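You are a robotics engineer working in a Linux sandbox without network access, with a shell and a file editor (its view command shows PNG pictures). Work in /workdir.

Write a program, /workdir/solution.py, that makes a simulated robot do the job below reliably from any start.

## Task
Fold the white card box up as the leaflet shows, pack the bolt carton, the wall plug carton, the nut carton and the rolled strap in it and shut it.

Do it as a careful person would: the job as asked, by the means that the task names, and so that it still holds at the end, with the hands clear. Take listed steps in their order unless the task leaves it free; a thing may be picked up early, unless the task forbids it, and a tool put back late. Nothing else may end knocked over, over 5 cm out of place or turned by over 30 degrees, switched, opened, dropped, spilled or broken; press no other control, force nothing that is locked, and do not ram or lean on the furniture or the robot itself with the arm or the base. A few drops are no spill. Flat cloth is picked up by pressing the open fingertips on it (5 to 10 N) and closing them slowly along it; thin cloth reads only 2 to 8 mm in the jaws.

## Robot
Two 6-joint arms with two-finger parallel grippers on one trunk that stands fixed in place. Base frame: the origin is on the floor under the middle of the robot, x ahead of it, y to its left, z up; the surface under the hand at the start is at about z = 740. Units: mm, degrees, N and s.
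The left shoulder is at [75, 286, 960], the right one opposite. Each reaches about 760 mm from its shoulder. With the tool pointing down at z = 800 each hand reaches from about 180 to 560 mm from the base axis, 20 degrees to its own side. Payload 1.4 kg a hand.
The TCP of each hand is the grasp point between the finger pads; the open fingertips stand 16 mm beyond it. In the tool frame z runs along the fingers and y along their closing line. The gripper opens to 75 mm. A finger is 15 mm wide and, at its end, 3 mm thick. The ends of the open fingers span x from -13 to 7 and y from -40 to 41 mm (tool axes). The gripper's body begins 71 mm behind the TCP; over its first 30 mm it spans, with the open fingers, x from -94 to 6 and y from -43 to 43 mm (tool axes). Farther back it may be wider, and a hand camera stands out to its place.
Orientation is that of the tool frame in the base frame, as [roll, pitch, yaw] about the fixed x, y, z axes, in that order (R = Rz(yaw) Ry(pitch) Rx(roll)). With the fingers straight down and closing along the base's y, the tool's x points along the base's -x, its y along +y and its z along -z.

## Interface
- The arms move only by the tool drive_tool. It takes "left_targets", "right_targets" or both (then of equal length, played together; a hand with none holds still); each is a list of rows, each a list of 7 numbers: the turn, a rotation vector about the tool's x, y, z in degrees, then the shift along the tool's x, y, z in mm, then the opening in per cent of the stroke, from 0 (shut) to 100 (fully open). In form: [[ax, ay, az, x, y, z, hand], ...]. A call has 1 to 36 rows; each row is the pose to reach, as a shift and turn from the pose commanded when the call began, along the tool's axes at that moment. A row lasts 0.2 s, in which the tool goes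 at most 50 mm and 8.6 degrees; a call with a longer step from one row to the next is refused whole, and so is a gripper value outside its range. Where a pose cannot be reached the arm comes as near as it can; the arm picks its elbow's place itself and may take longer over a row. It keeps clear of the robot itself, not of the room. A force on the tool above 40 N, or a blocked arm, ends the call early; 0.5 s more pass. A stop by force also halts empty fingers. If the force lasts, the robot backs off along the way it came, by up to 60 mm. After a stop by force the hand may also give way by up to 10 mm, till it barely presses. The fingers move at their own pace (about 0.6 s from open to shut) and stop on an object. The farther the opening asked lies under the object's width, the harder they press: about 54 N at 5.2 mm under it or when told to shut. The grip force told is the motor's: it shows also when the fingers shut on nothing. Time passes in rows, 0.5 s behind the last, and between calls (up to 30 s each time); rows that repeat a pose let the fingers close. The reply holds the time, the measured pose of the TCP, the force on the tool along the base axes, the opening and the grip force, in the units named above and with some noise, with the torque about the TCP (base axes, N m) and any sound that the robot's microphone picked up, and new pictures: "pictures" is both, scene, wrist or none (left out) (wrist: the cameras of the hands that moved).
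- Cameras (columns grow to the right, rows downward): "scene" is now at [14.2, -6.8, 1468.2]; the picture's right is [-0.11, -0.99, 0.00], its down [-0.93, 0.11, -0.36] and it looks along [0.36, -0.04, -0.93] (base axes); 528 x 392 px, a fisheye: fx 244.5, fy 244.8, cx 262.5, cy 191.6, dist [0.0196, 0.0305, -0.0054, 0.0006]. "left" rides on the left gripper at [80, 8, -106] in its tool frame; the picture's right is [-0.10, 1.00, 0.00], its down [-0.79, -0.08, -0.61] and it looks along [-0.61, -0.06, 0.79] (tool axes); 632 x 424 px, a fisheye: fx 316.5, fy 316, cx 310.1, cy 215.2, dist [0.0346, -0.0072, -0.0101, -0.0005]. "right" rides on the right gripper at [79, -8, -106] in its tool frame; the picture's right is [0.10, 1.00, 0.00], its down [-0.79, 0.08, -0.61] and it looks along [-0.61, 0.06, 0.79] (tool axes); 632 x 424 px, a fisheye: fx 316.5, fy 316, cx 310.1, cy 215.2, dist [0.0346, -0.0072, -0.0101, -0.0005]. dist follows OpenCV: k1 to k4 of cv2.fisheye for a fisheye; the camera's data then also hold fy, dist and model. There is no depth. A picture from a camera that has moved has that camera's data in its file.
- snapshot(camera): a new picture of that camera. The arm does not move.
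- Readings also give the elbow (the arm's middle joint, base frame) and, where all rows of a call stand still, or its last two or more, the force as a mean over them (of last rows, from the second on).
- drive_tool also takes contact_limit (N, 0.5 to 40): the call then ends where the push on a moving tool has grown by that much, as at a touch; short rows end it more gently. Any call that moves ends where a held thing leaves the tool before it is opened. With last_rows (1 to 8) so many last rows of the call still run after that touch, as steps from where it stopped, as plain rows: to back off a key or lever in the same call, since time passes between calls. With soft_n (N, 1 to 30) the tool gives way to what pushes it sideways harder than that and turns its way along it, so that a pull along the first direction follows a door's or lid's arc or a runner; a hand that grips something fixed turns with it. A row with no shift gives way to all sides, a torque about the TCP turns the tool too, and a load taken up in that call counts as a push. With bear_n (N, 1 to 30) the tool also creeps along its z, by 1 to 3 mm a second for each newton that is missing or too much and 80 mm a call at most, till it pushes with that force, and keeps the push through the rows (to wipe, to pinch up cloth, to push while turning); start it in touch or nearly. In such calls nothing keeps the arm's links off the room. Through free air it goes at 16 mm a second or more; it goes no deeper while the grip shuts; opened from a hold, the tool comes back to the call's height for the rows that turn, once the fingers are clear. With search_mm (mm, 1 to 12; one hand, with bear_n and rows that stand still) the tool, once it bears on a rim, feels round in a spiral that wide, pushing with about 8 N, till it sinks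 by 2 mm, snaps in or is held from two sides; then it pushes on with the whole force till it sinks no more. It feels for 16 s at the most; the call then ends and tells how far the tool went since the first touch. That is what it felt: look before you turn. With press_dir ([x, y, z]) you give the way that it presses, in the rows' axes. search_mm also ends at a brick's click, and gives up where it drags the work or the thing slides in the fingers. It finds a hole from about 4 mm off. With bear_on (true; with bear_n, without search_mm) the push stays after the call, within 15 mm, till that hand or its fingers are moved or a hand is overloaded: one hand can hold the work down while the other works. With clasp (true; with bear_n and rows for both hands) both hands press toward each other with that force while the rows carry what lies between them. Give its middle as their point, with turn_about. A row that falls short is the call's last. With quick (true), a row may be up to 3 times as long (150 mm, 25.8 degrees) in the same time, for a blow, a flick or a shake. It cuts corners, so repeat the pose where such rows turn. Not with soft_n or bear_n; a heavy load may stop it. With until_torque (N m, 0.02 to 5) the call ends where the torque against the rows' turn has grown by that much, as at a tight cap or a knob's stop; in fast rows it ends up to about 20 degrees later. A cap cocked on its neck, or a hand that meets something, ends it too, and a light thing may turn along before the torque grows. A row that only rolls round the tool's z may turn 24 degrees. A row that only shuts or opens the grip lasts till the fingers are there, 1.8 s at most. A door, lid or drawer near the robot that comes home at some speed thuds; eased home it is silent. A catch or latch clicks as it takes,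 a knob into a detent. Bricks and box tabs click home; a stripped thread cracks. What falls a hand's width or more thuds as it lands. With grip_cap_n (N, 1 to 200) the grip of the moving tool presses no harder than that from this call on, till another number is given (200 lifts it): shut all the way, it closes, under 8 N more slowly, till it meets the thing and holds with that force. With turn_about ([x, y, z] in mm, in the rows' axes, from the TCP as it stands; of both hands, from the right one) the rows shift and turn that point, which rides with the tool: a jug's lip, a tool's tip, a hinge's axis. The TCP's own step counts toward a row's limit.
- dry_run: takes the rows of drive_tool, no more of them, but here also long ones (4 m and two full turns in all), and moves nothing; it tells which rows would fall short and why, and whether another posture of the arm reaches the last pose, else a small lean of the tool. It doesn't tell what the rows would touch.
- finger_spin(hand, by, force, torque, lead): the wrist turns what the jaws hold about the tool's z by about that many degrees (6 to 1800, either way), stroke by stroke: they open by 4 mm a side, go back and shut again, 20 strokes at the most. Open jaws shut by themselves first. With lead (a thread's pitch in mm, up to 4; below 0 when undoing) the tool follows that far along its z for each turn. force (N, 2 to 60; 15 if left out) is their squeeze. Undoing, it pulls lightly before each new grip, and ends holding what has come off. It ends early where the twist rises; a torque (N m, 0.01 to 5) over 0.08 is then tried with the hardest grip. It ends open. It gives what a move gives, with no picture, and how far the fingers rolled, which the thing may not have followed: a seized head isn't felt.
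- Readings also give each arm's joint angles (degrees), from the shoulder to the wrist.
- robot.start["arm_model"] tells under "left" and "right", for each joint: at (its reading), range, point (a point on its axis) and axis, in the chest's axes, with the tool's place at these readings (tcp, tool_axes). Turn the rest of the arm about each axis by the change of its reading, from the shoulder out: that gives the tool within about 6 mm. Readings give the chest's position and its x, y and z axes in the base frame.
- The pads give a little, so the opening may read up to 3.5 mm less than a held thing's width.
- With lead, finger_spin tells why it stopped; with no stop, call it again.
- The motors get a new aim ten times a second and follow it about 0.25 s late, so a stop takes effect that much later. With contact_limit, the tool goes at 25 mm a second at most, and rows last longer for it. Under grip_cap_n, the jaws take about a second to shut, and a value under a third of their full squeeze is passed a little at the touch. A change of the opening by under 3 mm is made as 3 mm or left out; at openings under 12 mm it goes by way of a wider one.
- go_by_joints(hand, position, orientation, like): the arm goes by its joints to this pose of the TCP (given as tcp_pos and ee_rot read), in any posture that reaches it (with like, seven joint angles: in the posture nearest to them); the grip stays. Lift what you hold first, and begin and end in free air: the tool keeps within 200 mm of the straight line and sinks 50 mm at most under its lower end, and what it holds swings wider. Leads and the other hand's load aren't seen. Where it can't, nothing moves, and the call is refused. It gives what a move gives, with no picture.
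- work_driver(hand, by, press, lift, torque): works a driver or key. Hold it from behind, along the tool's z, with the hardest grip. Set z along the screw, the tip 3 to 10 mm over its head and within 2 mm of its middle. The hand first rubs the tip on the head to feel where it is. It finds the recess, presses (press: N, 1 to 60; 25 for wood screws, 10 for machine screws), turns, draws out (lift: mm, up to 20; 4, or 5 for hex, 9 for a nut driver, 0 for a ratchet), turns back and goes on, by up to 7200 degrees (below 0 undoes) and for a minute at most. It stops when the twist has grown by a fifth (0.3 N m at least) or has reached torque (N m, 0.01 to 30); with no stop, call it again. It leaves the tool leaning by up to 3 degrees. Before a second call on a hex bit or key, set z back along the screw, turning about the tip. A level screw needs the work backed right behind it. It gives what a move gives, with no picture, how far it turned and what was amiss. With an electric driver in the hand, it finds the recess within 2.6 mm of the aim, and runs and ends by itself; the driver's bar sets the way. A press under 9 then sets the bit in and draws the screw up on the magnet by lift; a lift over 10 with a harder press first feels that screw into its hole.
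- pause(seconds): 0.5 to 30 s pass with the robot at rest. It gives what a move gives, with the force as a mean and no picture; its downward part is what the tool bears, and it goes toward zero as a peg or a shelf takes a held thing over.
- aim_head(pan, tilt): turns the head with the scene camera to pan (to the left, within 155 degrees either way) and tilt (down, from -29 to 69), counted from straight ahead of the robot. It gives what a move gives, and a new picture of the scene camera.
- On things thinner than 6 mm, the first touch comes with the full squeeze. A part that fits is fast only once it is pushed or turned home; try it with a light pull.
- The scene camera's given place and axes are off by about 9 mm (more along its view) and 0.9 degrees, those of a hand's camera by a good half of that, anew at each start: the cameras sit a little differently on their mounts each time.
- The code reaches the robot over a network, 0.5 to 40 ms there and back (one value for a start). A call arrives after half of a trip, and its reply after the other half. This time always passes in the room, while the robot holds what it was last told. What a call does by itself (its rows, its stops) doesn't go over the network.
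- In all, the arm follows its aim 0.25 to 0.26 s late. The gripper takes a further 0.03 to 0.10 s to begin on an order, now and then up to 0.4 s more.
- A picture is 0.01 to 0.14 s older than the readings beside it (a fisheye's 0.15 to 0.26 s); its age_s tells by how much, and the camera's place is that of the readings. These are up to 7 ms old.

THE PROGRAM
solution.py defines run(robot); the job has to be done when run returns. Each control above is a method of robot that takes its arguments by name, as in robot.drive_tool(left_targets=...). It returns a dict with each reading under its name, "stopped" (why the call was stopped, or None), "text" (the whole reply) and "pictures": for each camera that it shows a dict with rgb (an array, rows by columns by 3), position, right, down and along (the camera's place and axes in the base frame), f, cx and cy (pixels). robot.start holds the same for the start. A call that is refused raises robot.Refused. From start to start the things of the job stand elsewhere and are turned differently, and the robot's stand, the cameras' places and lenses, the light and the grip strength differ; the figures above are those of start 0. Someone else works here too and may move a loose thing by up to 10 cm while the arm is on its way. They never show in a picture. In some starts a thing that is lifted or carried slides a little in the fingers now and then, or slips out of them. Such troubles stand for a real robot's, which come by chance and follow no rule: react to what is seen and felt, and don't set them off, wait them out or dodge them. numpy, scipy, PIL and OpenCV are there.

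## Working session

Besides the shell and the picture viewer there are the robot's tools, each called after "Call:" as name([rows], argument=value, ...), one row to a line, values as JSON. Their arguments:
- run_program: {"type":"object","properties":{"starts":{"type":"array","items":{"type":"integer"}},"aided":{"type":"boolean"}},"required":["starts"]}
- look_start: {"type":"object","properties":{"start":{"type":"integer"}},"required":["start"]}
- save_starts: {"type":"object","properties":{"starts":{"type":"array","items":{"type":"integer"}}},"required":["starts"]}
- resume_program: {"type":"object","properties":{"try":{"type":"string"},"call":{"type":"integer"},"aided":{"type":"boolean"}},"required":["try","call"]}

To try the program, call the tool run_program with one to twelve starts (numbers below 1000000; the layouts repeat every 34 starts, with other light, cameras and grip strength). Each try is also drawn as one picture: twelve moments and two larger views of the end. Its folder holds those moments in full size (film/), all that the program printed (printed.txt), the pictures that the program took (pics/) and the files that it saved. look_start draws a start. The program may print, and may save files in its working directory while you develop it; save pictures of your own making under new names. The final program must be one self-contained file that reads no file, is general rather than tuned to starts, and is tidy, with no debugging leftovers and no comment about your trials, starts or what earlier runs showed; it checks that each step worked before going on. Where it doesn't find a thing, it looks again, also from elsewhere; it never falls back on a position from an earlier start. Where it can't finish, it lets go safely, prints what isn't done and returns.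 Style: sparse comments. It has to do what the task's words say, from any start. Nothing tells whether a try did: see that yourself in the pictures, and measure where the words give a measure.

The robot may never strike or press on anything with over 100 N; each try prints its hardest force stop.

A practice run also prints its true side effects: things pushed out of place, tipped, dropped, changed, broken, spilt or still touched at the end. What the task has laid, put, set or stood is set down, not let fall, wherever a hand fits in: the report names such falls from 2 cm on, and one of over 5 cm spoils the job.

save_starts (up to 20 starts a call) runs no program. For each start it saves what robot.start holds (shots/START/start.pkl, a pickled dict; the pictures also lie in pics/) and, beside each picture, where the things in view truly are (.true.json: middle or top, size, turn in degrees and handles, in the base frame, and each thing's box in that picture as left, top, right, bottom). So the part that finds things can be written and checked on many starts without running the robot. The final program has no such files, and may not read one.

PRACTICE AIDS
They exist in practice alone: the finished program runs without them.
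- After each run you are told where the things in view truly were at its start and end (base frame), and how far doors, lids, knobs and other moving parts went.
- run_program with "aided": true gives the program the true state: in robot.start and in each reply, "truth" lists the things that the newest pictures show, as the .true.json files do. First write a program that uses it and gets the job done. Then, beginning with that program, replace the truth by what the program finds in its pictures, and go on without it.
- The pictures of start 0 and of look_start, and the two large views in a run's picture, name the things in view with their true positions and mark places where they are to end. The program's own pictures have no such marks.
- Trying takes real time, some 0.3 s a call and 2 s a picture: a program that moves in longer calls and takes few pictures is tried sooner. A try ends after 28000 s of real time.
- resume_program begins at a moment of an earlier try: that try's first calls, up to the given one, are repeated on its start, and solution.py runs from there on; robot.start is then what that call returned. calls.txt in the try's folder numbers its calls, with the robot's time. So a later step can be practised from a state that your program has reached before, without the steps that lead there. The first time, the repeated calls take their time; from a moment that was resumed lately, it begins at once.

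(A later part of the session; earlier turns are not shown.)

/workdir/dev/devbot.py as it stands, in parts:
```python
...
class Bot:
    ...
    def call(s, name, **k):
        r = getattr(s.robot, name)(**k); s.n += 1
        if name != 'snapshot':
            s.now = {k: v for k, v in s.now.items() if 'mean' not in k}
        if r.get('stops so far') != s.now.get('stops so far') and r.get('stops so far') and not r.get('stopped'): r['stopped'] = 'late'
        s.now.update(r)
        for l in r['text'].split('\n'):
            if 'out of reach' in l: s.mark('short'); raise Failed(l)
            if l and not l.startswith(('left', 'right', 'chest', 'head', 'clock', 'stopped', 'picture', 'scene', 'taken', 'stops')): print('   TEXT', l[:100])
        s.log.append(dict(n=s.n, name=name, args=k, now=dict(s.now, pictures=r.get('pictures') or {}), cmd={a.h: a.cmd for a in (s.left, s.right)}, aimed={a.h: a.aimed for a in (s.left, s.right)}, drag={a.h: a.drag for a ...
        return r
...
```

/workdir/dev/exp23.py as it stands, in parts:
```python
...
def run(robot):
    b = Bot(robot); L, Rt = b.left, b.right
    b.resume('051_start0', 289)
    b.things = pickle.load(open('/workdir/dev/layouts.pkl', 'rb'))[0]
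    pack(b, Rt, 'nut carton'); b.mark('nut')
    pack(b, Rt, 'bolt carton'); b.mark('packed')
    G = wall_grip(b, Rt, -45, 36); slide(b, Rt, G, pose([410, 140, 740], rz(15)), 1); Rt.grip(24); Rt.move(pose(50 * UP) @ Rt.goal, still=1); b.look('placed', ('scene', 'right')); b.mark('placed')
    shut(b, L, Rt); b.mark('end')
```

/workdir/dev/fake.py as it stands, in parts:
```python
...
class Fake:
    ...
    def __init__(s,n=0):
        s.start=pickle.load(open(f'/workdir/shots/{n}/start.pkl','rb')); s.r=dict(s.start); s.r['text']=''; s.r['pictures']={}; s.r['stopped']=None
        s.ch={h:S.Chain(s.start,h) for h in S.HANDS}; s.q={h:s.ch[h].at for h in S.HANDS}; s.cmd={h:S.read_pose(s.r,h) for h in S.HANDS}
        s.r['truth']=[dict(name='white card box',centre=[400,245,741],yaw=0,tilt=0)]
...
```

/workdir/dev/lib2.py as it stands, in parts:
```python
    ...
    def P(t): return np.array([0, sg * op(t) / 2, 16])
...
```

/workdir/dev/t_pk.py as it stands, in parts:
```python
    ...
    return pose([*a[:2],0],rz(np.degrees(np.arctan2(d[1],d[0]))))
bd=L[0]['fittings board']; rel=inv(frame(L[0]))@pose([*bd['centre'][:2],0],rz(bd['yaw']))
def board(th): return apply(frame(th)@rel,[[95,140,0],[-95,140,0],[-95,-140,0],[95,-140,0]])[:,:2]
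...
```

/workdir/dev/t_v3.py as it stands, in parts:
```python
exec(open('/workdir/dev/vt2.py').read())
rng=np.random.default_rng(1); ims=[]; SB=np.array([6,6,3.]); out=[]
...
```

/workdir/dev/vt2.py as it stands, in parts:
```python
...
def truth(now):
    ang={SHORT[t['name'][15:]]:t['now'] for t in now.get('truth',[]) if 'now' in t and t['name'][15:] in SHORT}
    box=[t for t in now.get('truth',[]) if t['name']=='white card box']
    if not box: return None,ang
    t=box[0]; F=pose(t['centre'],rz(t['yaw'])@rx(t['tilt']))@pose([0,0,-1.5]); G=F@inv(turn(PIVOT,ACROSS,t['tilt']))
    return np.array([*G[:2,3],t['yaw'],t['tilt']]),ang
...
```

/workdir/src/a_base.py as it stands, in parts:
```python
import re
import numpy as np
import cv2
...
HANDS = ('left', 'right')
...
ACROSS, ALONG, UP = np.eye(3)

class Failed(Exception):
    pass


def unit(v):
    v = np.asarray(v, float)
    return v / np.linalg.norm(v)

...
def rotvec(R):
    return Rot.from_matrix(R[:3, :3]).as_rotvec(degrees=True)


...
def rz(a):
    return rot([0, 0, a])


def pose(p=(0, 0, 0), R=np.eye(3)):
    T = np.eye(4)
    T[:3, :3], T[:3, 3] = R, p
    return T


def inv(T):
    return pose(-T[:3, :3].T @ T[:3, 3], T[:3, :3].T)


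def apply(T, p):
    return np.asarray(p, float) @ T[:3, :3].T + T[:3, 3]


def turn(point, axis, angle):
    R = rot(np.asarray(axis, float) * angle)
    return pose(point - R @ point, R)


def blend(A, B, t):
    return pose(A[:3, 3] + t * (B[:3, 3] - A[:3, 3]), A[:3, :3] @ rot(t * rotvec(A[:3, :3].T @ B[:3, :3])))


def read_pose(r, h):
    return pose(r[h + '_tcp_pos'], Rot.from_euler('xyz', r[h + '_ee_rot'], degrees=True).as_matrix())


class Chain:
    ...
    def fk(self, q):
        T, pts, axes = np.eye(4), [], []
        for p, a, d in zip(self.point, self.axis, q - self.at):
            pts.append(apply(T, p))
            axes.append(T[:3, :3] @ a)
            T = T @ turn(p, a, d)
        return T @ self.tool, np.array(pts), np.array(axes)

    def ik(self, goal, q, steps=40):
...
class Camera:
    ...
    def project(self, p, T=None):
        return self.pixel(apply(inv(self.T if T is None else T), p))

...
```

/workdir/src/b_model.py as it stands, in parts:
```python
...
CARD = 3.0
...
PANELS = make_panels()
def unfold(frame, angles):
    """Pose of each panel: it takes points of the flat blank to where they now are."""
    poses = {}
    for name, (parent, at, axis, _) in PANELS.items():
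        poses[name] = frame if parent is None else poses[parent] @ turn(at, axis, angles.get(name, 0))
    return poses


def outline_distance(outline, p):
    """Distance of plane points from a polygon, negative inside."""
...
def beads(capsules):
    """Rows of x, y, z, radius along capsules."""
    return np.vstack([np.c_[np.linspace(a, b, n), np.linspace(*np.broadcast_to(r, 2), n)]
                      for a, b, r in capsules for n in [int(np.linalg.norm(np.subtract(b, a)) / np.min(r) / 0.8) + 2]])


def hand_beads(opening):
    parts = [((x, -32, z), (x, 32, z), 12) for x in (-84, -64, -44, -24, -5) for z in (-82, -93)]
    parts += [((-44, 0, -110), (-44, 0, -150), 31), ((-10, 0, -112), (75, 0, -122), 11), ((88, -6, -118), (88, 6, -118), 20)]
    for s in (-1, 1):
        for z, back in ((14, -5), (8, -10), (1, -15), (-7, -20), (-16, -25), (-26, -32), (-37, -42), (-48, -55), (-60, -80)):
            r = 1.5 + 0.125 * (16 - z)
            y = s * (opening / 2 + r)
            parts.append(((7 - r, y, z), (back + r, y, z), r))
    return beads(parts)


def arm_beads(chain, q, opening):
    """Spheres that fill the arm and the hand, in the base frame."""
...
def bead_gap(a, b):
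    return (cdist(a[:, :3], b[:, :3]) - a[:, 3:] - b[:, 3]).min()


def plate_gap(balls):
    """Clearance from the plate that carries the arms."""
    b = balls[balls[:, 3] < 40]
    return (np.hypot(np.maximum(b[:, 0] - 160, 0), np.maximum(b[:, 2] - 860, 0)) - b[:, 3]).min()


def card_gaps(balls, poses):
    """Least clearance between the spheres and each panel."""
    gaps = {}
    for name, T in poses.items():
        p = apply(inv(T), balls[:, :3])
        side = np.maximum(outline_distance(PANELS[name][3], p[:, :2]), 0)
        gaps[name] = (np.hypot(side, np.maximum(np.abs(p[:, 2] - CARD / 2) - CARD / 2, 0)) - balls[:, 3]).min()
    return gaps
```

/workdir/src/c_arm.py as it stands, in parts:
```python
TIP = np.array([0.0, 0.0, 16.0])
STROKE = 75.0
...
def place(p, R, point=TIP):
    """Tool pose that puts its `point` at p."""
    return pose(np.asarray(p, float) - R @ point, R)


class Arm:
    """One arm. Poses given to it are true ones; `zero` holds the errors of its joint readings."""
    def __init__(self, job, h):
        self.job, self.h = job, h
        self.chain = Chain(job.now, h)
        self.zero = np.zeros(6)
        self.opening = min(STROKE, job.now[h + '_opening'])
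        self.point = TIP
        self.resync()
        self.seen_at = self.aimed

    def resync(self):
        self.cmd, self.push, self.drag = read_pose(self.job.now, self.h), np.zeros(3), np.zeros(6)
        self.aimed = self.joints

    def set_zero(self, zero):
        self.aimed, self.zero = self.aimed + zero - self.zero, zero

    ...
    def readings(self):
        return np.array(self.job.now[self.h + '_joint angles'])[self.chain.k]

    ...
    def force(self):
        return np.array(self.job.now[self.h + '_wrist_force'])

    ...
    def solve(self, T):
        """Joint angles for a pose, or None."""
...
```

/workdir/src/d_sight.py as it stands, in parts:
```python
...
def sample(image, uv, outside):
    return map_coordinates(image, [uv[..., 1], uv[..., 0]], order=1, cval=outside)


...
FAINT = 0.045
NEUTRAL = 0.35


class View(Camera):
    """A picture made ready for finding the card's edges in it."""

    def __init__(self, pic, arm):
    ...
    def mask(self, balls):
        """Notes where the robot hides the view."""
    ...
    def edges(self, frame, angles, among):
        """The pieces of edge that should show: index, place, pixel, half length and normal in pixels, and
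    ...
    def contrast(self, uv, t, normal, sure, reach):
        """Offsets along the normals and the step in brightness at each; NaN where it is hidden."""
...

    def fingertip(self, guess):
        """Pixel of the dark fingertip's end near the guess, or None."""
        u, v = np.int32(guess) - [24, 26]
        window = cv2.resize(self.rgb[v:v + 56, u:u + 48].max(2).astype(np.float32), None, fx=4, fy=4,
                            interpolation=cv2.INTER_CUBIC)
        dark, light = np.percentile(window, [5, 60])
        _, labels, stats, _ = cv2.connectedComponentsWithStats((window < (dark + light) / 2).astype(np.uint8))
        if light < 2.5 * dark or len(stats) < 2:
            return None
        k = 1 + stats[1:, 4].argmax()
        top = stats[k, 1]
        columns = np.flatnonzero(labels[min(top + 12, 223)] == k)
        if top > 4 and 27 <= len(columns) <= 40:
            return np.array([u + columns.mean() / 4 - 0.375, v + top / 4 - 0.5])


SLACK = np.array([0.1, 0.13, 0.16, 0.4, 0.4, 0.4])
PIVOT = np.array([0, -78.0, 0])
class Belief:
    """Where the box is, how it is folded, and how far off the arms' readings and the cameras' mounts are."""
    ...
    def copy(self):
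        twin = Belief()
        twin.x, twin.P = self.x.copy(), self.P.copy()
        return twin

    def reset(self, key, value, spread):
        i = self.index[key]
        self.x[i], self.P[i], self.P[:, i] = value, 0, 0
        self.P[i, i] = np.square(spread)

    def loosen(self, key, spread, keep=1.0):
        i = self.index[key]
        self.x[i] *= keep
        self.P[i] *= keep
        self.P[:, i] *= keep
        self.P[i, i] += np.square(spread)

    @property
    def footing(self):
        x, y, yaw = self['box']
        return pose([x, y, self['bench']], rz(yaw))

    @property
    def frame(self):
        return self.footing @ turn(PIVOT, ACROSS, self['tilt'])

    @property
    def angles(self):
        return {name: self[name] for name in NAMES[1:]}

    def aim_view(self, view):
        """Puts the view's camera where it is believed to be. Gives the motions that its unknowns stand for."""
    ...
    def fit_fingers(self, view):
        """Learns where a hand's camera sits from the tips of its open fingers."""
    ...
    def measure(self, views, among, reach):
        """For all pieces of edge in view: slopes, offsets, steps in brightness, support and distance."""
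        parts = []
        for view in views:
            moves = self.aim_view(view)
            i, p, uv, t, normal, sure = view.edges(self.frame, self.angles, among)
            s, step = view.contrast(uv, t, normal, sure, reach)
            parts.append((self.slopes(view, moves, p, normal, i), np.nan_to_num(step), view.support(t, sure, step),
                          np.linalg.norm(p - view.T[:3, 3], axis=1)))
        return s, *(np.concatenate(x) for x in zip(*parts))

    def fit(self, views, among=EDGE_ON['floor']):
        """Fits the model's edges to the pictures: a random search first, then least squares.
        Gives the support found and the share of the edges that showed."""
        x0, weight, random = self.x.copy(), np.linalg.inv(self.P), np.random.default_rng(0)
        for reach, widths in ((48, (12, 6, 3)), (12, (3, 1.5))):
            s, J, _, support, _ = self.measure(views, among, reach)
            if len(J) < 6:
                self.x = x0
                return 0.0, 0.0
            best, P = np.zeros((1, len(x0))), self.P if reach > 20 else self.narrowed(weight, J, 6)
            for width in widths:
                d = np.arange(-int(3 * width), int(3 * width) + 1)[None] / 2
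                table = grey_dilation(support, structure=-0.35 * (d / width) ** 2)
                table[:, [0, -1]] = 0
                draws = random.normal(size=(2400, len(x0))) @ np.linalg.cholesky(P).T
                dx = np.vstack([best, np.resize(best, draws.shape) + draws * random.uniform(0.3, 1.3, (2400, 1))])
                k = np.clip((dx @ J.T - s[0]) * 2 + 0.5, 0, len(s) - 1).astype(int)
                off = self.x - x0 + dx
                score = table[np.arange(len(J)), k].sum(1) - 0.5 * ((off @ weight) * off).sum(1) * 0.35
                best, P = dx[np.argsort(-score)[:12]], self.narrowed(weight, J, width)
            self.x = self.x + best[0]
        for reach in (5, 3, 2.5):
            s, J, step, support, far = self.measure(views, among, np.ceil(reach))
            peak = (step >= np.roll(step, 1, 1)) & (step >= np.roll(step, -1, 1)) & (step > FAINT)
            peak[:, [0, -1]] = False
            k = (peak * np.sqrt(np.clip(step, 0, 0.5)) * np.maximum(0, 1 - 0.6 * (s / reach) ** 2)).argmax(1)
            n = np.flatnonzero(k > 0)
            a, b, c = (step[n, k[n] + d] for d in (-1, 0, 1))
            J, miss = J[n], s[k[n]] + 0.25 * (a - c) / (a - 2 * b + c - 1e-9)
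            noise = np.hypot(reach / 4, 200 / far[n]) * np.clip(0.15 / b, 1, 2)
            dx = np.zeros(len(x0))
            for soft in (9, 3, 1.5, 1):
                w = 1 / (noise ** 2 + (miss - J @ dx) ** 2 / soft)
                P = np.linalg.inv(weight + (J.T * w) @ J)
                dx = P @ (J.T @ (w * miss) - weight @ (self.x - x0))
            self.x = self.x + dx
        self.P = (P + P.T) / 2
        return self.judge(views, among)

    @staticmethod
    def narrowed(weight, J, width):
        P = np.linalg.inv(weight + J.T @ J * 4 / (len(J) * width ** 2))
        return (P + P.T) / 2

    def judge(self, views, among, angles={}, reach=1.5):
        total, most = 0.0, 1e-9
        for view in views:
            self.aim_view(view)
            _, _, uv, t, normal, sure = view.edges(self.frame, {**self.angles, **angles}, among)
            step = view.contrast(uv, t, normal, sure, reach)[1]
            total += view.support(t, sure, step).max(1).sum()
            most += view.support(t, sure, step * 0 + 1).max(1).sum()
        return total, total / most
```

View /workdir/pics/m.png

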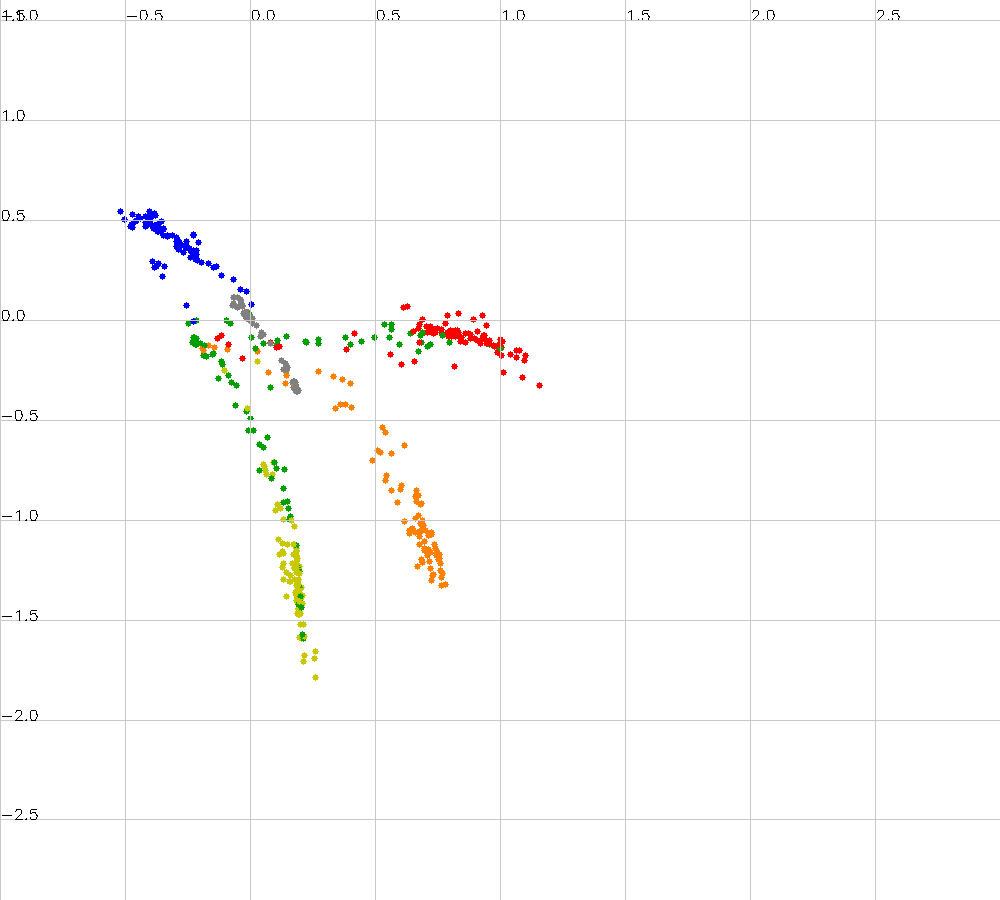

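```bash
cd /workdir && cat >> src/c_arm.py <<'EOF'

    def move(self, path, opening=None, force=(0, 0, 0), point=TIP, step=35, still=0, carrying=False):
        """Drives through the poses, leaning on the joints so as to push with `force` at `point` there."""
        path = path if isinstance(path, list) else [path]
        if np.ndim(opening) == 0 and opening is not None:
            self.opening = opening
        openings = np.broadcast_to(self.opening if opening is None else opening, len(path))
        forces = np.broadcast_to(np.asarray(force, float), (len(path), 3))
        rows = self.rows(path, openings, forces, point, step)
        self.push, self.point = forces[-1], point
        self.send(rows + rows[-1:] * still, carrying)

    def play(self, plan, **options):
        """Moves through rows of pose, opening and force."""
        poses, openings, forces = zip(*plan)
        self.move(list(poses), openings, forces, **{'step': 14, **options})

    def grip(self, opening, still=3):
        self.move(self.goal, opening, self.push, self.point, still=still)

    def lift(self, height):
        """Eases off and rises."""
        self.move([self.goal, pose(height * UP) @ self.goal], point=self.point, step=25, still=1)

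    def send(self, rows, carrying=False):
        """Plays commanded poses. A stop lets both arms go slack, so the other one is set to work again."""
        while rows:
            part, last = [], self.cmd
            for G, gap in rows:
                D = inv(last) @ G
                n = int(max(np.linalg.norm(D[:3, 3]) / 48, np.linalg.norm(rotvec(D)) / 8.3)) + 1
                part += [(blend(last, G, (i + 1) / n), gap) for i in range(n)]
                last = G
            part, rows = part[:36], part[36:]
            targets = [[*rotvec(E), *E[:3, 3], float(np.clip(100 * gap / STROKE, 0, 100))]
                       for G, gap in part for E in [inv(self.cmd) @ G]]
            reply = self.job.call('drive_tool', **{self.h + '_targets': targets})
            self.cmd, self.opening = part[-1]
            if reply['stopped'] or 'out of reach' in reply['text']:
                self.cmd, self.adrift = read_pose(reply, self.h), True
            if reply['stopped']:
                other = self.other
                held, other.cmd, other.adrift = other.cmd, read_pose(reply, other.h), True
                if other.busy and not self.recovering:
                    other.recovering = True
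                    try:
                        other.send([(held, other.opening)] * 2)
                    finally:
                        other.recovering = False
                row = re.search(r'row (\d+)', reply['stopped'])
                if carrying or 'held thing' not in reply['stopped'] or not row:
                    self.resync()
                    raise Stopped(f"the {self.h} arm was {reply['stopped']}")
                rows = part[int(row[1]) - 1:] + rows

    def anchor(self):
        """After a stop the commanded pose is only roughly known; this sets it anew."""
        if self.adrift:
            self.adrift = False
            angles = Rot.from_matrix(self.cmd[:3, :3]).as_euler('xyz', degrees=True)
            try:
                self.job.call('go_by_joints', hand=self.h, position=self.cmd[:3, 3].tolist(), orientation=angles.tolist(),
                              like=list(self.job.now[self.h + '_joint angles']))
            except self.job.robot.Refused:
                self.adrift = True
EOF
python3 - <<'EOF'
s=open('/workdir/src/c_arm.py').read()
s=s.replace("        self.point = TIP\n        self.resync()\n","        self.point, self.adrift, self.recovering = TIP, False, False\n        self.resync()\n")
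s=s.replace("    @property\n    def readings(self):","    @property\n    def busy(self):\n        return self.push.any() or self.gap > self.opening + 2\n\n    @property\n    def readings(self):")
open('/workdir/src/c_arm.py','w').write(s)
s=open('/workdir/src/a_base.py').read()
s=s.replace("class Failed(Exception):\n    pass\n","class Failed(Exception):\n    \"\"\"A step could not be done.\"\"\"\n\n\nclass Stopped(Failed):\n    \"\"\"A move ended early.\"\"\"\n")
s=s.replace("import re\n","import itertools\nimport re\n\n")
open('/workdir/src/a_base.py','w').write(s)

s=open('/workdir/src/b_model.py').read()
s=s.replace('''def card_gaps(balls, poses):''','''def block_gap(balls, blocks):
    """Least clearance from things on the bench, each given by its outline and its top."""
    return min([(np.hypot(np.maximum(outline_distance(outline, balls[:, :2]), 0), np.maximum(balls[:, 2] - top, 0))
                 - balls[:, 3]).min() for outline, top in blocks], default=999)


def card_gaps(balls, poses):''')
s+='''

def touching(poses, name, point, R, opening=0, tip=(0, 0, 16)):
    """Tool pose with the tip at a panel's point, backed off its outer face until the hand just touches it."""
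    hand, out = hand_beads(opening), -poses[name][:3, 2]
    T = pose(apply(poses[name], point) + 70 * out - R @ tip, R)
    for _ in range(12):
        T[:3, 3] -= out * card_gaps(np.c_[apply(T, hand[:, :3]), hand[:, 3]], {name: poses[name]})[name]
    return T


def rectangle(length, width):
    return np.array([(1, -1, 0), (1, 1, 0), (-1, 1, 0), (-1, -1, 0)]) * [length / 2, width / 2, 0]


ITEM_HEIGHT, BOARD_HEIGHT = 22, 12
BOARD = rectangle(190, 280)
# name: (outline, width in the jaws, place on the box's floor)
ITEMS = {'bolt carton': (rectangle(112, 36), 36, (-28, -26)),
         'wall plug carton': (rectangle(75, 40), 40, (-52, 30)),
         'nut carton': (rectangle(55, 40), 40, (22, 30)),
         'rolled strap': (np.array([rz(a) @ [24, 0, 0] for a in range(0, 360, 20)]), 48, (60, -24))}
'''
s=s.replace("def hand_beads(opening):\n","def hand_beads(opening):\n")
open('/workdir/src/b_model.py','w').write(s)

s=open('/workdir/src/d_sight.py').read()
s=s.replace('''NEUTRAL = 0.35
''','''NEUTRAL = 0.35
# Logarithms of red over green and of blue over green, counted from white.
COLOURS = {'card': (0, 0), 'board': (-0.22, -0.1), 'wood': (0.2, -0.38), 'chipboard': (0.36, -0.85),
           'bolt carton': (-0.38, 0.45), 'wall plug carton': (0.15, -1.2), 'nut carton': (0.85, -0.12),
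           'rolled strap': (0.68, -1.0)}
''')
s=s.replace('''    def fingertip(self, guess):''','''    def whitest(self):
        """Hue of the palest things in view."""
        blue, usable = self.rgb[..., 2], (self.hidden == 0) & (self.rgb.max(2) < 250)
        return np.median(self.hue[usable & (blue >= np.percentile(blue[usable], 95))], 0)

    def likeness(self, name):
        """1 where the picture has that thing's colour, -1 where it has another, 0 where it is hidden."""
        gaps = {k: np.linalg.norm(self.hue - self.white - np.float32(c), axis=2) for k, c in COLOURS.items()}
        own = gaps.pop(name)
        like = np.clip((np.min(list(gaps.values()), 0) - own) / 0.12, -1, 1)
        like[self.rgb.max(2) < (0.4 if name == 'card' else 0.12) * np.percentile(self.rgb.max(2), 95)] = -1
        if name in ITEMS:
            like = cv2.morphologyEx(like, cv2.MORPH_CLOSE, np.ones((7, 7) if self.arm else (3, 3)))
        return (like * (1 - self.hidden)).astype(np.float32)

    def match(self, like, shape, at, reach, cell, yaws, rim):
        """Best place for a shape (sets of points, each a convex piece) on the level plane through `at`:
        gives its score, from -1 to 1, and its pose."""
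        eye = self.T[:3, 3]
        z = at[2] + min(ITEM_HEIGHT, np.median(np.vstack(shape)[:, 2]))

        def shadow(p):
            return (eye + (p - eye) * (z - eye[2]) / np.minimum(p[:, 2:] - eye[2], -20) - at)[:, :2] / cell
        shadows = [[shadow(apply(pose(at, rz(yaw)), piece)) for piece in shape] for yaw in yaws]
        m, n = int(max(np.abs(np.vstack(s)).max() for s in shadows) + rim / cell) + 2, int(reach / cell)
        x, y = np.meshgrid(*[np.arange(-m - n, m + n + 1) * cell] * 2)
        flat = sample(like, self.project(np.stack([at[0] + x, at[1] + y, z + 0 * x], -1)), 0)
        best = -1, None
        for yaw, pieces in zip(yaws, shadows):
            inside = np.zeros((2 * m + 1,) * 2, np.float32)
            for piece in pieces:
                cv2.fillConvexPoly(inside, cv2.convexHull(np.int32((piece + m) * 16)), 1, shift=4)
            around = cv2.dilate(inside, cv2.getStructuringElement(cv2.MORPH_ELLIPSE, (2 * int(rim / cell) + 1,) * 2)) - inside
            scores = cv2.matchTemplate(flat, (inside / inside.sum() - around / around.sum()) / 2, cv2.TM_CCORR)
            _, score, _, (i, j) = cv2.minMaxLoc(scores)
            if score > best[0]:
                best = score, pose(at + [(i - n) * cell, (j - n) * cell, 0], rz(yaw))
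        return best

    def find(self, name, shape, at, reach, cell, yaws, rim):
        """A coarse match, then a fine one."""
        like = self.likeness(name)
        _, T = self.match(like, shape, np.asarray(at, float), reach, cell, yaws, rim)
        near = yaw_of(T) + np.linspace(-1, 1, 9) * (yaws[1] - yaws[0]) if len(yaws) > 1 else yaws
        return self.match(like, shape, T[:3, 3], 8 * cell, cell / 2.5, near, rim)

    def share(self, name, points):
        """How much of what shows at the points has that thing's colour."""
        like = sample(self.likeness(name), self.project(points), 0)
        return (like > 0).sum() / max((like != 0).sum(), 1)

    def fingertip(self, guess):''')
old=s[s.index("        for reach, widths in ((48"):s.index("            for width in widths:")]
new='''        P, reach = self.P, np.inf
        while reach > 9:
            J = self.measure(views, among, 1)[1]
            if len(J) < 6:
                self.x = x0
                return 0.0, 0.0
            reach = int(np.clip(3 * np.percentile(np.sqrt(((J @ P) * J).sum(1)), 85), 6, min(90, reach / 2)))
            s, J, _, support, _ = self.measure(views, among, reach)
            best, widths = np.zeros((1, len(x0))), np.maximum(reach / np.array([4, 8, 14]), 1.2)
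'''
s=s.replace(old,new)
s=s.replace("            self.x = self.x + best[0]\n","            self.x, P = self.x + best[0], self.narrowed(weight, J, 1.5 * widths[-1])\n")
s=s.replace("np.clip(3 * np.percentile(np.sqrt(((J @ P) * J).sum(1)), 85), 6, min(90, reach / 2))","np.clip(3 * np.percentile(np.sqrt(((J @ P) * J).sum(1)), 85), 4, min(90, reach / 2))")
old=s[s.index("        self.P = (P + P.T) / 2\n        return self.judge"):s.index("    @staticmethod\n    def narrowed")]
s=s.replace(old,'''        self.P = (P + P.T) / 2
        total, share = self.judge(views, among)
        return total - 0.17 * (self.x - x0) @ weight @ (self.x - x0), share

''')
s=s.replace("def judge(self, views, among, angles={}, reach=1.5):","def judge(self, views, among):").replace("view.edges(self.frame, {**self.angles, **angles}, among)\n            step = view.contrast(uv, t, normal, sure, reach)[1]","view.edges(self.frame, self.angles, among)\n            step = view.contrast(uv, t, normal, sure, 1.5)[1]")
open('/workdir/src/d_sight.py','w').write(s)
s=open('/workdir/src/a_base.py').read()
s=s.replace("def read_pose(r, h):","def yaw_of(T):\n    return np.degrees(np.arctan2(T[1, 0], T[0, 0]))\n\n\ndef azimuth(v):\n    return np.degrees(np.arctan2(v[1], v[0]))\n\n\ndef read_pose(r, h):").replace("    return np.degrees(np.arctan2(T[1, 0], T[0, 0]))","    return azimuth(T[:, 0])")
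open('/workdir/src/a_base.py','w').write(s)
EOF
cat > src/e_job.py <<'EOF'


PARKED = {'left': np.array([-45, 15, 100, 60, 90, 0.0]), 'right': np.array([45, 15, 100, 60, 90, 0.0])}


def between(q0, q1, step=7):
    return list(np.linspace(q0, q1, int(np.abs(q1 - q0).max() / step) + 2)[1:])


def solid(outline, height):
    return [np.vstack([outline, outline + height * UP])]


class Job:
    """The robot, and what it knows of the box and the bench."""

    def __init__(self, robot):
        self.robot, self.now = robot, dict(robot.start)
        self.belief = Belief()
        self.arms = self.left, self.right = Arm(self, 'left'), Arm(self, 'right')
        self.white, self.items, self.packed = {}, {}, set()
        self.edge = self.board = self.grasp = None
        self.clicks = self.stops = 0

    def call(self, control, **arguments):
        reply = dict(getattr(self.robot, control)(**arguments))
        self.clicks += str(reply.get('heard')).count('click')
        stops = int(re.match(r'\d+', str(reply.get('stops so far', self.stops)))[0])
        if stops > self.stops:
            self.stops, reply['stopped'] = stops, reply.get('stopped') or 'stopped by force'
        self.now.update(reply)
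        return reply

    def wait(self, seconds):
        self.call('pause', seconds=seconds)

    @property
    def frame(self):
        return self.belief.frame

    @property
    def angles(self):
        return self.belief.angles

    def at(self, p, R, point=TIP):
        """Tool pose from a place and axes in the box's frame."""
        return self.frame @ place(p, R, point)

    def along(self, v):
        return self.frame[:3, :3] @ v

    # Seeing

    def drift(self, arm, q):
        """The slack in an arm's joints is new after a long move."""
        keep = np.exp(-np.abs(q - arm.seen_at).max() / 30 - 0.05)
        self.belief.loosen(arm.h + ' slack', SLACK * np.sqrt(1 - keep ** 2), keep)
        arm.seen_at = q
        self.trim()

    def trim(self):
        for arm in self.arms:
            arm.set_zero(self.belief[arm.h + ' zero'] + self.belief[arm.h + ' slack'])

    def view(self, camera):
        arm = self.arms[HANDS.index(camera)] if camera in HANDS else None
        view = View(self.call('snapshot', camera=camera)['pictures'][camera], arm)
        if arm:
            self.drift(arm, arm.aimed)
        self.belief.aim_view(view)
        view.mask(np.vstack([a.beads() + [0, 0, 0, 4 * (a is not arm)] for a in self.arms]))
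        view.white = self.white.setdefault(camera, view.whitest())
        return view

    def search(self, belief, view, reach, yaws):
        """Sets the box where its outline matches the white in the picture."""
        shape = [apply(T, np.c_[PANELS[name][3], np.full(len(PANELS[name][3]), CARD)])
                 for name, T in unfold(turn(PIVOT, ACROSS, belief['tilt']), belief.angles).items()]
        _, T = view.find('card', shape, belief.footing[:3, 3], reach, 6, yaws, 24)
        belief.reset('box', [*T[:2, 3], yaw_of(T)], [9, 9, 2.5])

    def fit(self, prior, views, unknown):
        """Best fit over the ranges of the unknown angles: support, share of the edges seen, and the belief."""
        best = None
        for values in itertools.product(*[np.linspace(a, b, int((b - a) / 15) + 2) for a, b in unknown.values()]):
            belief = prior.copy()
            for name, value in zip(unknown, values):
                belief.reset(name, value, 6)
            trial = *belief.fit(views), belief
            best = trial if best is None or trial[0] > best[0] else best
        return best

    def look(self, *cameras, stray=1.0, unknown={}, loose={}):
        """Takes pictures and brings the belief up to date. `unknown` gives a range for each crease that may
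        lie anywhere in it, `loose` a spread for those that may have shifted a little."""
        views = [self.view(camera) for camera in cameras]
        self.belief.loosen('box', [stray, stray, stray / 2.5])
        for name, spread in loose.items():
            self.belief.loosen(name, spread)
        support, share, belief = self.fit(self.belief, views, unknown)
        if share < 0.5 and not any(arm.busy for arm in self.arms):
            if 'scene' not in cameras:
                views.append(self.view('scene'))
                support, share, belief = self.fit(self.belief, views, unknown)
            moved = self.belief.copy()
            for name in unknown:
                moved[name] = belief[name]
            self.search(moved, next(v for v in views if not v.arm), 150, moved['box'][2] + np.arange(-48, 49, 6))
            trial = self.fit(moved, views, unknown)
            if trial[0] > support + 5:
                support, share, belief = trial
        if share > 0.25 or unknown:
            self.belief = belief
        for view in views:
            self.belief.aim_view(view)
        self.trim()
        self.views, self.sure = views, share > 0.4

    def spot(self, name, view, at, reach):
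        """Looks for an item in a picture, and notes it if it is there."""
        outline, bench = ITEMS[name][0], self.belief['bench']
        yaws = np.arange(0, 180, 9) if len(outline) == 4 else [0]
        cell = 2 if view.arm else 3.5
        score, T = view.find(name, solid(outline, ITEM_HEIGHT), at, reach, cell, yaws, 9)
        if score < 0.5:
            return False
        around = apply(T, np.vstack([outline * k for k in (1.3, 1.5, 1.7)]))
        inside = outline_distance(PANELS['floor'][3], apply(inv(self.frame), T[None, :3, 3])[:, :2])[0] < 0
        z = bench + (CARD if inside else BOARD_HEIGHT * (view.share('board', around) > 0.3))
        if abs(z - T[2, 3]) > 1:
            score, T = view.find(name, solid(outline, ITEM_HEIGHT), [*T[:2, 3], z], 40, cell, yaws, 9)
        self.items[name] = T
        return True

    # Moving

    def blocks(self):
        """Outline and top of what stands on the bench, and of the leaflet behind it."""
        bench, found = self.belief['bench'], []
        if self.board is not None:
            outline = apply(self.board, BOARD)[:, :2]
            found += [(outline, bench + BOARD_HEIGHT),
                      (rectangle(600, 600)[:, :2] + [self.edge + 300, outline[:, 1].min() - 320], bench + 50),
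                      (rectangle(200, 900)[:, :2] + [self.edge + 505, 420], bench + 400)]
        return found + [(apply(T, ITEMS[name][0])[:, :2], T[2, 3] + ITEM_HEIGHT) for name, T in self.items.items()]

    def clearance(self, arm, q, opening, scene):
        balls, (poses, other, blocks) = arm_beads(arm.chain, q, opening), scene
        return np.array([min(card_gaps(balls, poses).values()), bead_gap(balls, other),
                         min((balls[:, 2] - balls[:, 3]).min() - self.belief['bench'], plate_gap(balls)), block_gap(balls, blocks)])

    def travel(self, arm, T, opening):
        """Takes a hand to a pose through free air, as low as is safe."""
        q1 = arm.solve(T)
        if q1 is None:
            raise Failed(f'the {arm.h} arm cannot reach {T[:3, 3].round()}')
        self.drift(arm, q1)
        q0, scene = arm.aimed, (unfold(self.frame, self.angles), arm.other.beads(), self.blocks())
        ends = np.minimum(self.clearance(arm, q0, arm.opening, scene), self.clearance(arm, q1, opening, scene))
        need, best = np.minimum(ends - 3, [14, 30, 10, 14]), None
        for height in (0, 45, 80, 120, 170, 230, 290):
            vias = [arm.chain.ik(pose(UP * max(0, self.belief['bench'] + height - apply(G, TIP)[2])) @ G, q)[0]
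                    for G, q in ((arm.goal, q0), (T, q1))]
            legs = between(q0, vias[0], 3), between(*vias), between(vias[1], q1, 3)
            gaps = [arm.opening] * len(legs[0]) + list(np.linspace(arm.opening, opening, len(legs[1]))) + [opening] * len(legs[2])
            way = sum(legs, [])
            short = min((self.clearance(arm, q, gap, scene) - need).min() for q, gap in zip(way, gaps))
            if best is None or short > best[0]:
                best = short, way, gaps
            if short >= 0:
                break
        arm.move([arm.chain.fk(q)[0] for q in best[1][:-1]] + [T], best[2], step=45, still=2)
        arm.anchor()

    def approach(self, arm, target, opening, *cameras, **sight):
        """Travels to the pose that target() gives and looks from there, again if that shifts the pose."""
        for _ in range(3):
            T = target()
            self.travel(arm, T, opening)
            self.look(arm.h, *cameras, **sight)
            if np.linalg.norm(target()[:3, 3] - T[:3, 3]) < 12:
                return

    def park(self, arm):
        self.travel(arm, arm.chain.fk(PARKED[arm.h])[0], 36)

    def back_off(self, arm):
        arm.resync()
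        if 1 < arm.gap < 60:
            arm.grip(arm.gap + 14)
        arm.move(pose(15 * UP) @ arm.goal @ pose([0, 0, -25]), still=1)

    def insist(self, what, arm, act, check, tries=4):
        """Acts until the check passes."""
        for attempt in range(tries):
            try:
                act(attempt)
            except Stopped:
                self.back_off(arm)
            if check():
                return
        raise Failed(what)
EOF
cat > dev/t_find.py <<'EOF'
exec(open('/workdir/dev/vt2.py').read())
LY=pickle.load(open('dev/layouts.pkl','rb'))
class R:
    def __init__(s,n): s.start=pickle.load(open(f'/workdir/shots/{n}/start.pkl','rb'))
    def snapshot(s,camera): return s.start
for n in range(34):
    j=Job(R(n)); t=LY[n]; b=t['white card box']; t0=time.time()
    vs=j.view('scene'); j.belief['box']=[420,150,0]; j.search(j.belief,vs,260,np.arange(-48,49,6)); c=j.belief['box']-[*b['centre'][:2],b['yaw']]
    vl=j.view('left'); j.belief.reset('box',np.array([*b['centre'][:2],b['yaw']])+np.random.normal(size=3)*[9,9,2],[10,10,2.5]); j.belief.fit_fingers(vl); q=j.belief.fit([vl])
    out=[]
    for k in ITEMS:
        if j.spot(k,vs,[480,-120,752],330): out.append(f"{k[:3]} {np.linalg.norm(j.items[k][:2,3]-t[k]['centre'][:2]):.0f}/{(yaw_of(j.items[k])-t[k]['yaw']+90)%180-90:.0f}/{j.items[k][2,3]:.0f}")
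    sc,T=vs.find('board',[BOARD],[480,-120,752],300,6,np.arange(0,180,6),18)
    print(n,'tilt %.0f'%j.now['head pan, tilt'][1],c,'left %.0f %.2f'%q,'board %.2f'%sc,T[:2,3]-t['fittings board']['centre'][:2],*out,'t %.1f'%(time.time()-t0))
EOF
python3 dev/t_find.py
```

```text
0 tilt 69 [-5.6  4.   1. ] left 59 0.94 board 0.43 [-6. 13.] bol 15/2/752 nut 11/7/752 t 0.4
1 tilt 44 [ 14.6 -13.6   2. ] left 62 0.90 board 0.36 [22. -7.] t 0.4
2 tilt 52 [3.6 4.4 0.5] left 50 0.86 board 0.60 [7.  6.1] bol 12/-1/752 wal 10/-3/752 nut 12/-1/752 rol 11/-84/752 t 0.4
3 tilt 44 [-219.6 -235.2  -25. ] left 61 0.90 board 0.39 [-2.4 -4. ] bol 2/-4/752 wal 4/-12/752 nut 4/6/752 rol 6/73/752 t 0.4
4 tilt 69 [-5.8  3.   1. ] left 66 0.89 board 0.51 [-11.8  11.8] bol 17/-1/753 wal 17/-8/753 nut 11/-1/753 rol 12/-73/753 t 0.5
5 tilt 69 [  9.6 -14.   -0. ] left 61 0.87 board 0.57 [ 2.3 -8. ] bol 11/2/752 wal 9/-9/752 nut 12/2/752 rol 10/-88/752 t 0.4
6 tilt 53 [-10.6 -42.4  12. ] left 64 0.92 board 0.45 [  0.6 -13.6] nut 15/-12/752 t 0.4
7 tilt 69 [-18.  -13.    0.5] left 58 0.92 board 0.47 [-12.2   8. ] wal 339/88/740 nut 15/-6/752 rol 11/-87/752 t 0.4
8 tilt 59 [-4.  -9.4  1. ] left 62 0.92 board 0.53 [-6.4 -5.7] bol 7/-0/752 wal 8/4/752 nut 8/-5/752 rol 8/74/752 t 0.4
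9 tilt 56 [ -8.4 -11.4   0. ] left 62 0.87 board 0.60 [-2.7 -8. ] bol 9/2/754 wal 395/76/742 nut 8/-3/754 t 0.5
10 tilt 69 [18.2 18.   1. ] left 56 0.90 board 0.48 [17. 17.] bol 25/-8/752 nut 26/6/752 rol 23/82/752 t 0.4
11 tilt 55 [-18.   -6.6   0. ] left 62 0.91 board 0.47 [-14.6   5. ] bol 22/-2/753 wal 22/13/753 nut 16/4/753 rol 13/74/753 t 0.5
12 tilt 44 [-11.6 -12.    0.5] left 66 0.91 board 0.44 [-14.   -6.9] bol 15/1/752 wal 9/-12/752 nut 10/-6/752 t 0.4
13 tilt 69 [15. -7. -1.] left 67 0.93 board 0.52 [ 18.8 -16.7] bol 33/2/752 wal 30/-2/752 nut 29/2/752 rol 27/83/752 t 0.4
14 tilt 69 [-7.  18.4  1.5] left 63 0.90 board 0.37 [-4.  26.4] bol 24/0/752 wal 25/-9/752 rol 27/-90/752 t 0.4
15 tilt 59 [-12.8  -3.    2. ] left 57 0.92 board 0.57 [-0.9  6.6] bol 6/1/752 wal 6/-6/752 nut 7/-1/752 rol 6/8/752 t 0.4
16 tilt 41 [-9.6  3.6 -0.5] left 49 0.95 board 0.43 [-3.6  8.4] bol 6/0/752 wal 7/10/752 nut 7/-2/752 t 0.4
17 tilt 69 [-2.4 16.6  0. ] left 55 0.86 board 0.50 [ 2. 21.] nut 18/5/752 rol 20/-83/752 t 0.4
18 tilt 43 [-6.  -2.4  0.5] left 63 0.90 board 0.58 [-0.7 -1.1] bol 2/3/752 wal 2/-4/752 nut 2/-2/752 rol 3/86/752 t 0.5
19 tilt 52 [-11.4   8.    6. ] left 52 0.90 board 0.58 [ 2.5 28.9] bol 31/-2/752 wal 32/-9/752 nut 29/-4/752 t 0.4
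20 tilt 69 [  9.  -21.4  -0.5] left 66 0.90 board 0.55 [ 12.1 -28.6] bol 29/-2/752 wal 30/3/752 nut 32/-4/752 rol 34/-87/752 t 0.4
21 tilt 69 [27.4 -3.   1. ] left 58 0.95 board 0.54 [27.4 -4.7] bol 26/-0/752 wal 27/-3/752 nut 32/-0/752 rol 32/85/752 t 0.4
22 tilt 65 [-7.6 -3.  -0.5] left 68 0.91 board 0.39 [-7.7  0.5] bol 6/-1/752 wal 9/6/752 t 0.4
23 tilt 50 [ 6.2 -1.8  2. ] left 58 0.93 board 0.55 [13.3  5.6] bol 13/0/752 wal 14/2/752 nut 16/0/752 rol 17/79/752 t 0.4
24 tilt 60 [ 5.2 -7.6 -1. ] left 62 0.87 board 0.59 [ 9.  -8.5] bol 14/4/752 wal 15/-8/752 nut 17/-3/752 rol 16/-82/752 t 0.5
25 tilt 67 [-7.  8.  0.] left 60 0.91 board 0.58 [-5.2 10.7] bol 9/-0/752 wal 14/-9/752 nut 10/-5/752 rol 11/83/752 t 0.5
26 tilt 40 [ -8.4 -24.6   6.5] left 59 0.91 board 0.48 [ 0.  -1.4] bol 3/-0/753 wal 6/4/753 nut 4/-3/753 t 0.5
27 tilt 40 [-15.8 -14.6  -1.5] left 54 0.93 board 0.55 [-18.7  -5.7] bol 23/2/752 wal 17/-16/752 nut 15/-9/752 t 0.4
28 tilt 69 [-4.4 -7.4 -1.5] left 61 0.93 board 0.58 [-9.9 -8.8] bol 13/2/752 wal 11/-12/752 nut 11/-0/752 t 0.4
29 tilt 63 [7.6 4.2 0.5] left 56 0.91 board 0.49 [13.  5.] bol 17/-1/752 wal 15/4/752 nut 16/1/752 rol 16/89/752 t 0.4
30 tilt 69 [9.6 0.6 0. ] left 50 0.76 board 0.49 [12.  1.] bol 15/-1/752 wal 16/-6/752 nut 16/1/752 rol 18/-82/752 t 0.4
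31 tilt 69 [ -1.6 -12.2   1.5] left 52 0.83 board 0.41 [ 4.6 -2. ] bol 7/-2/752 t 0.4
32 tilt 69 [2.6 0.  0. ] left 58 0.84 board 0.49 [ 8.6 -0.4] bol 10/0/752 wal 11/7/752 rol 16/-90/752 t 0.4
33 tilt 69 [-6.  17.6 -0.5] left 59 0.89 board 0.59 [-2.3 18.9] bol 20/-4/753 wal 20/0/753 nut 19/0/753 rol 16/-81/753 t 0.5
```

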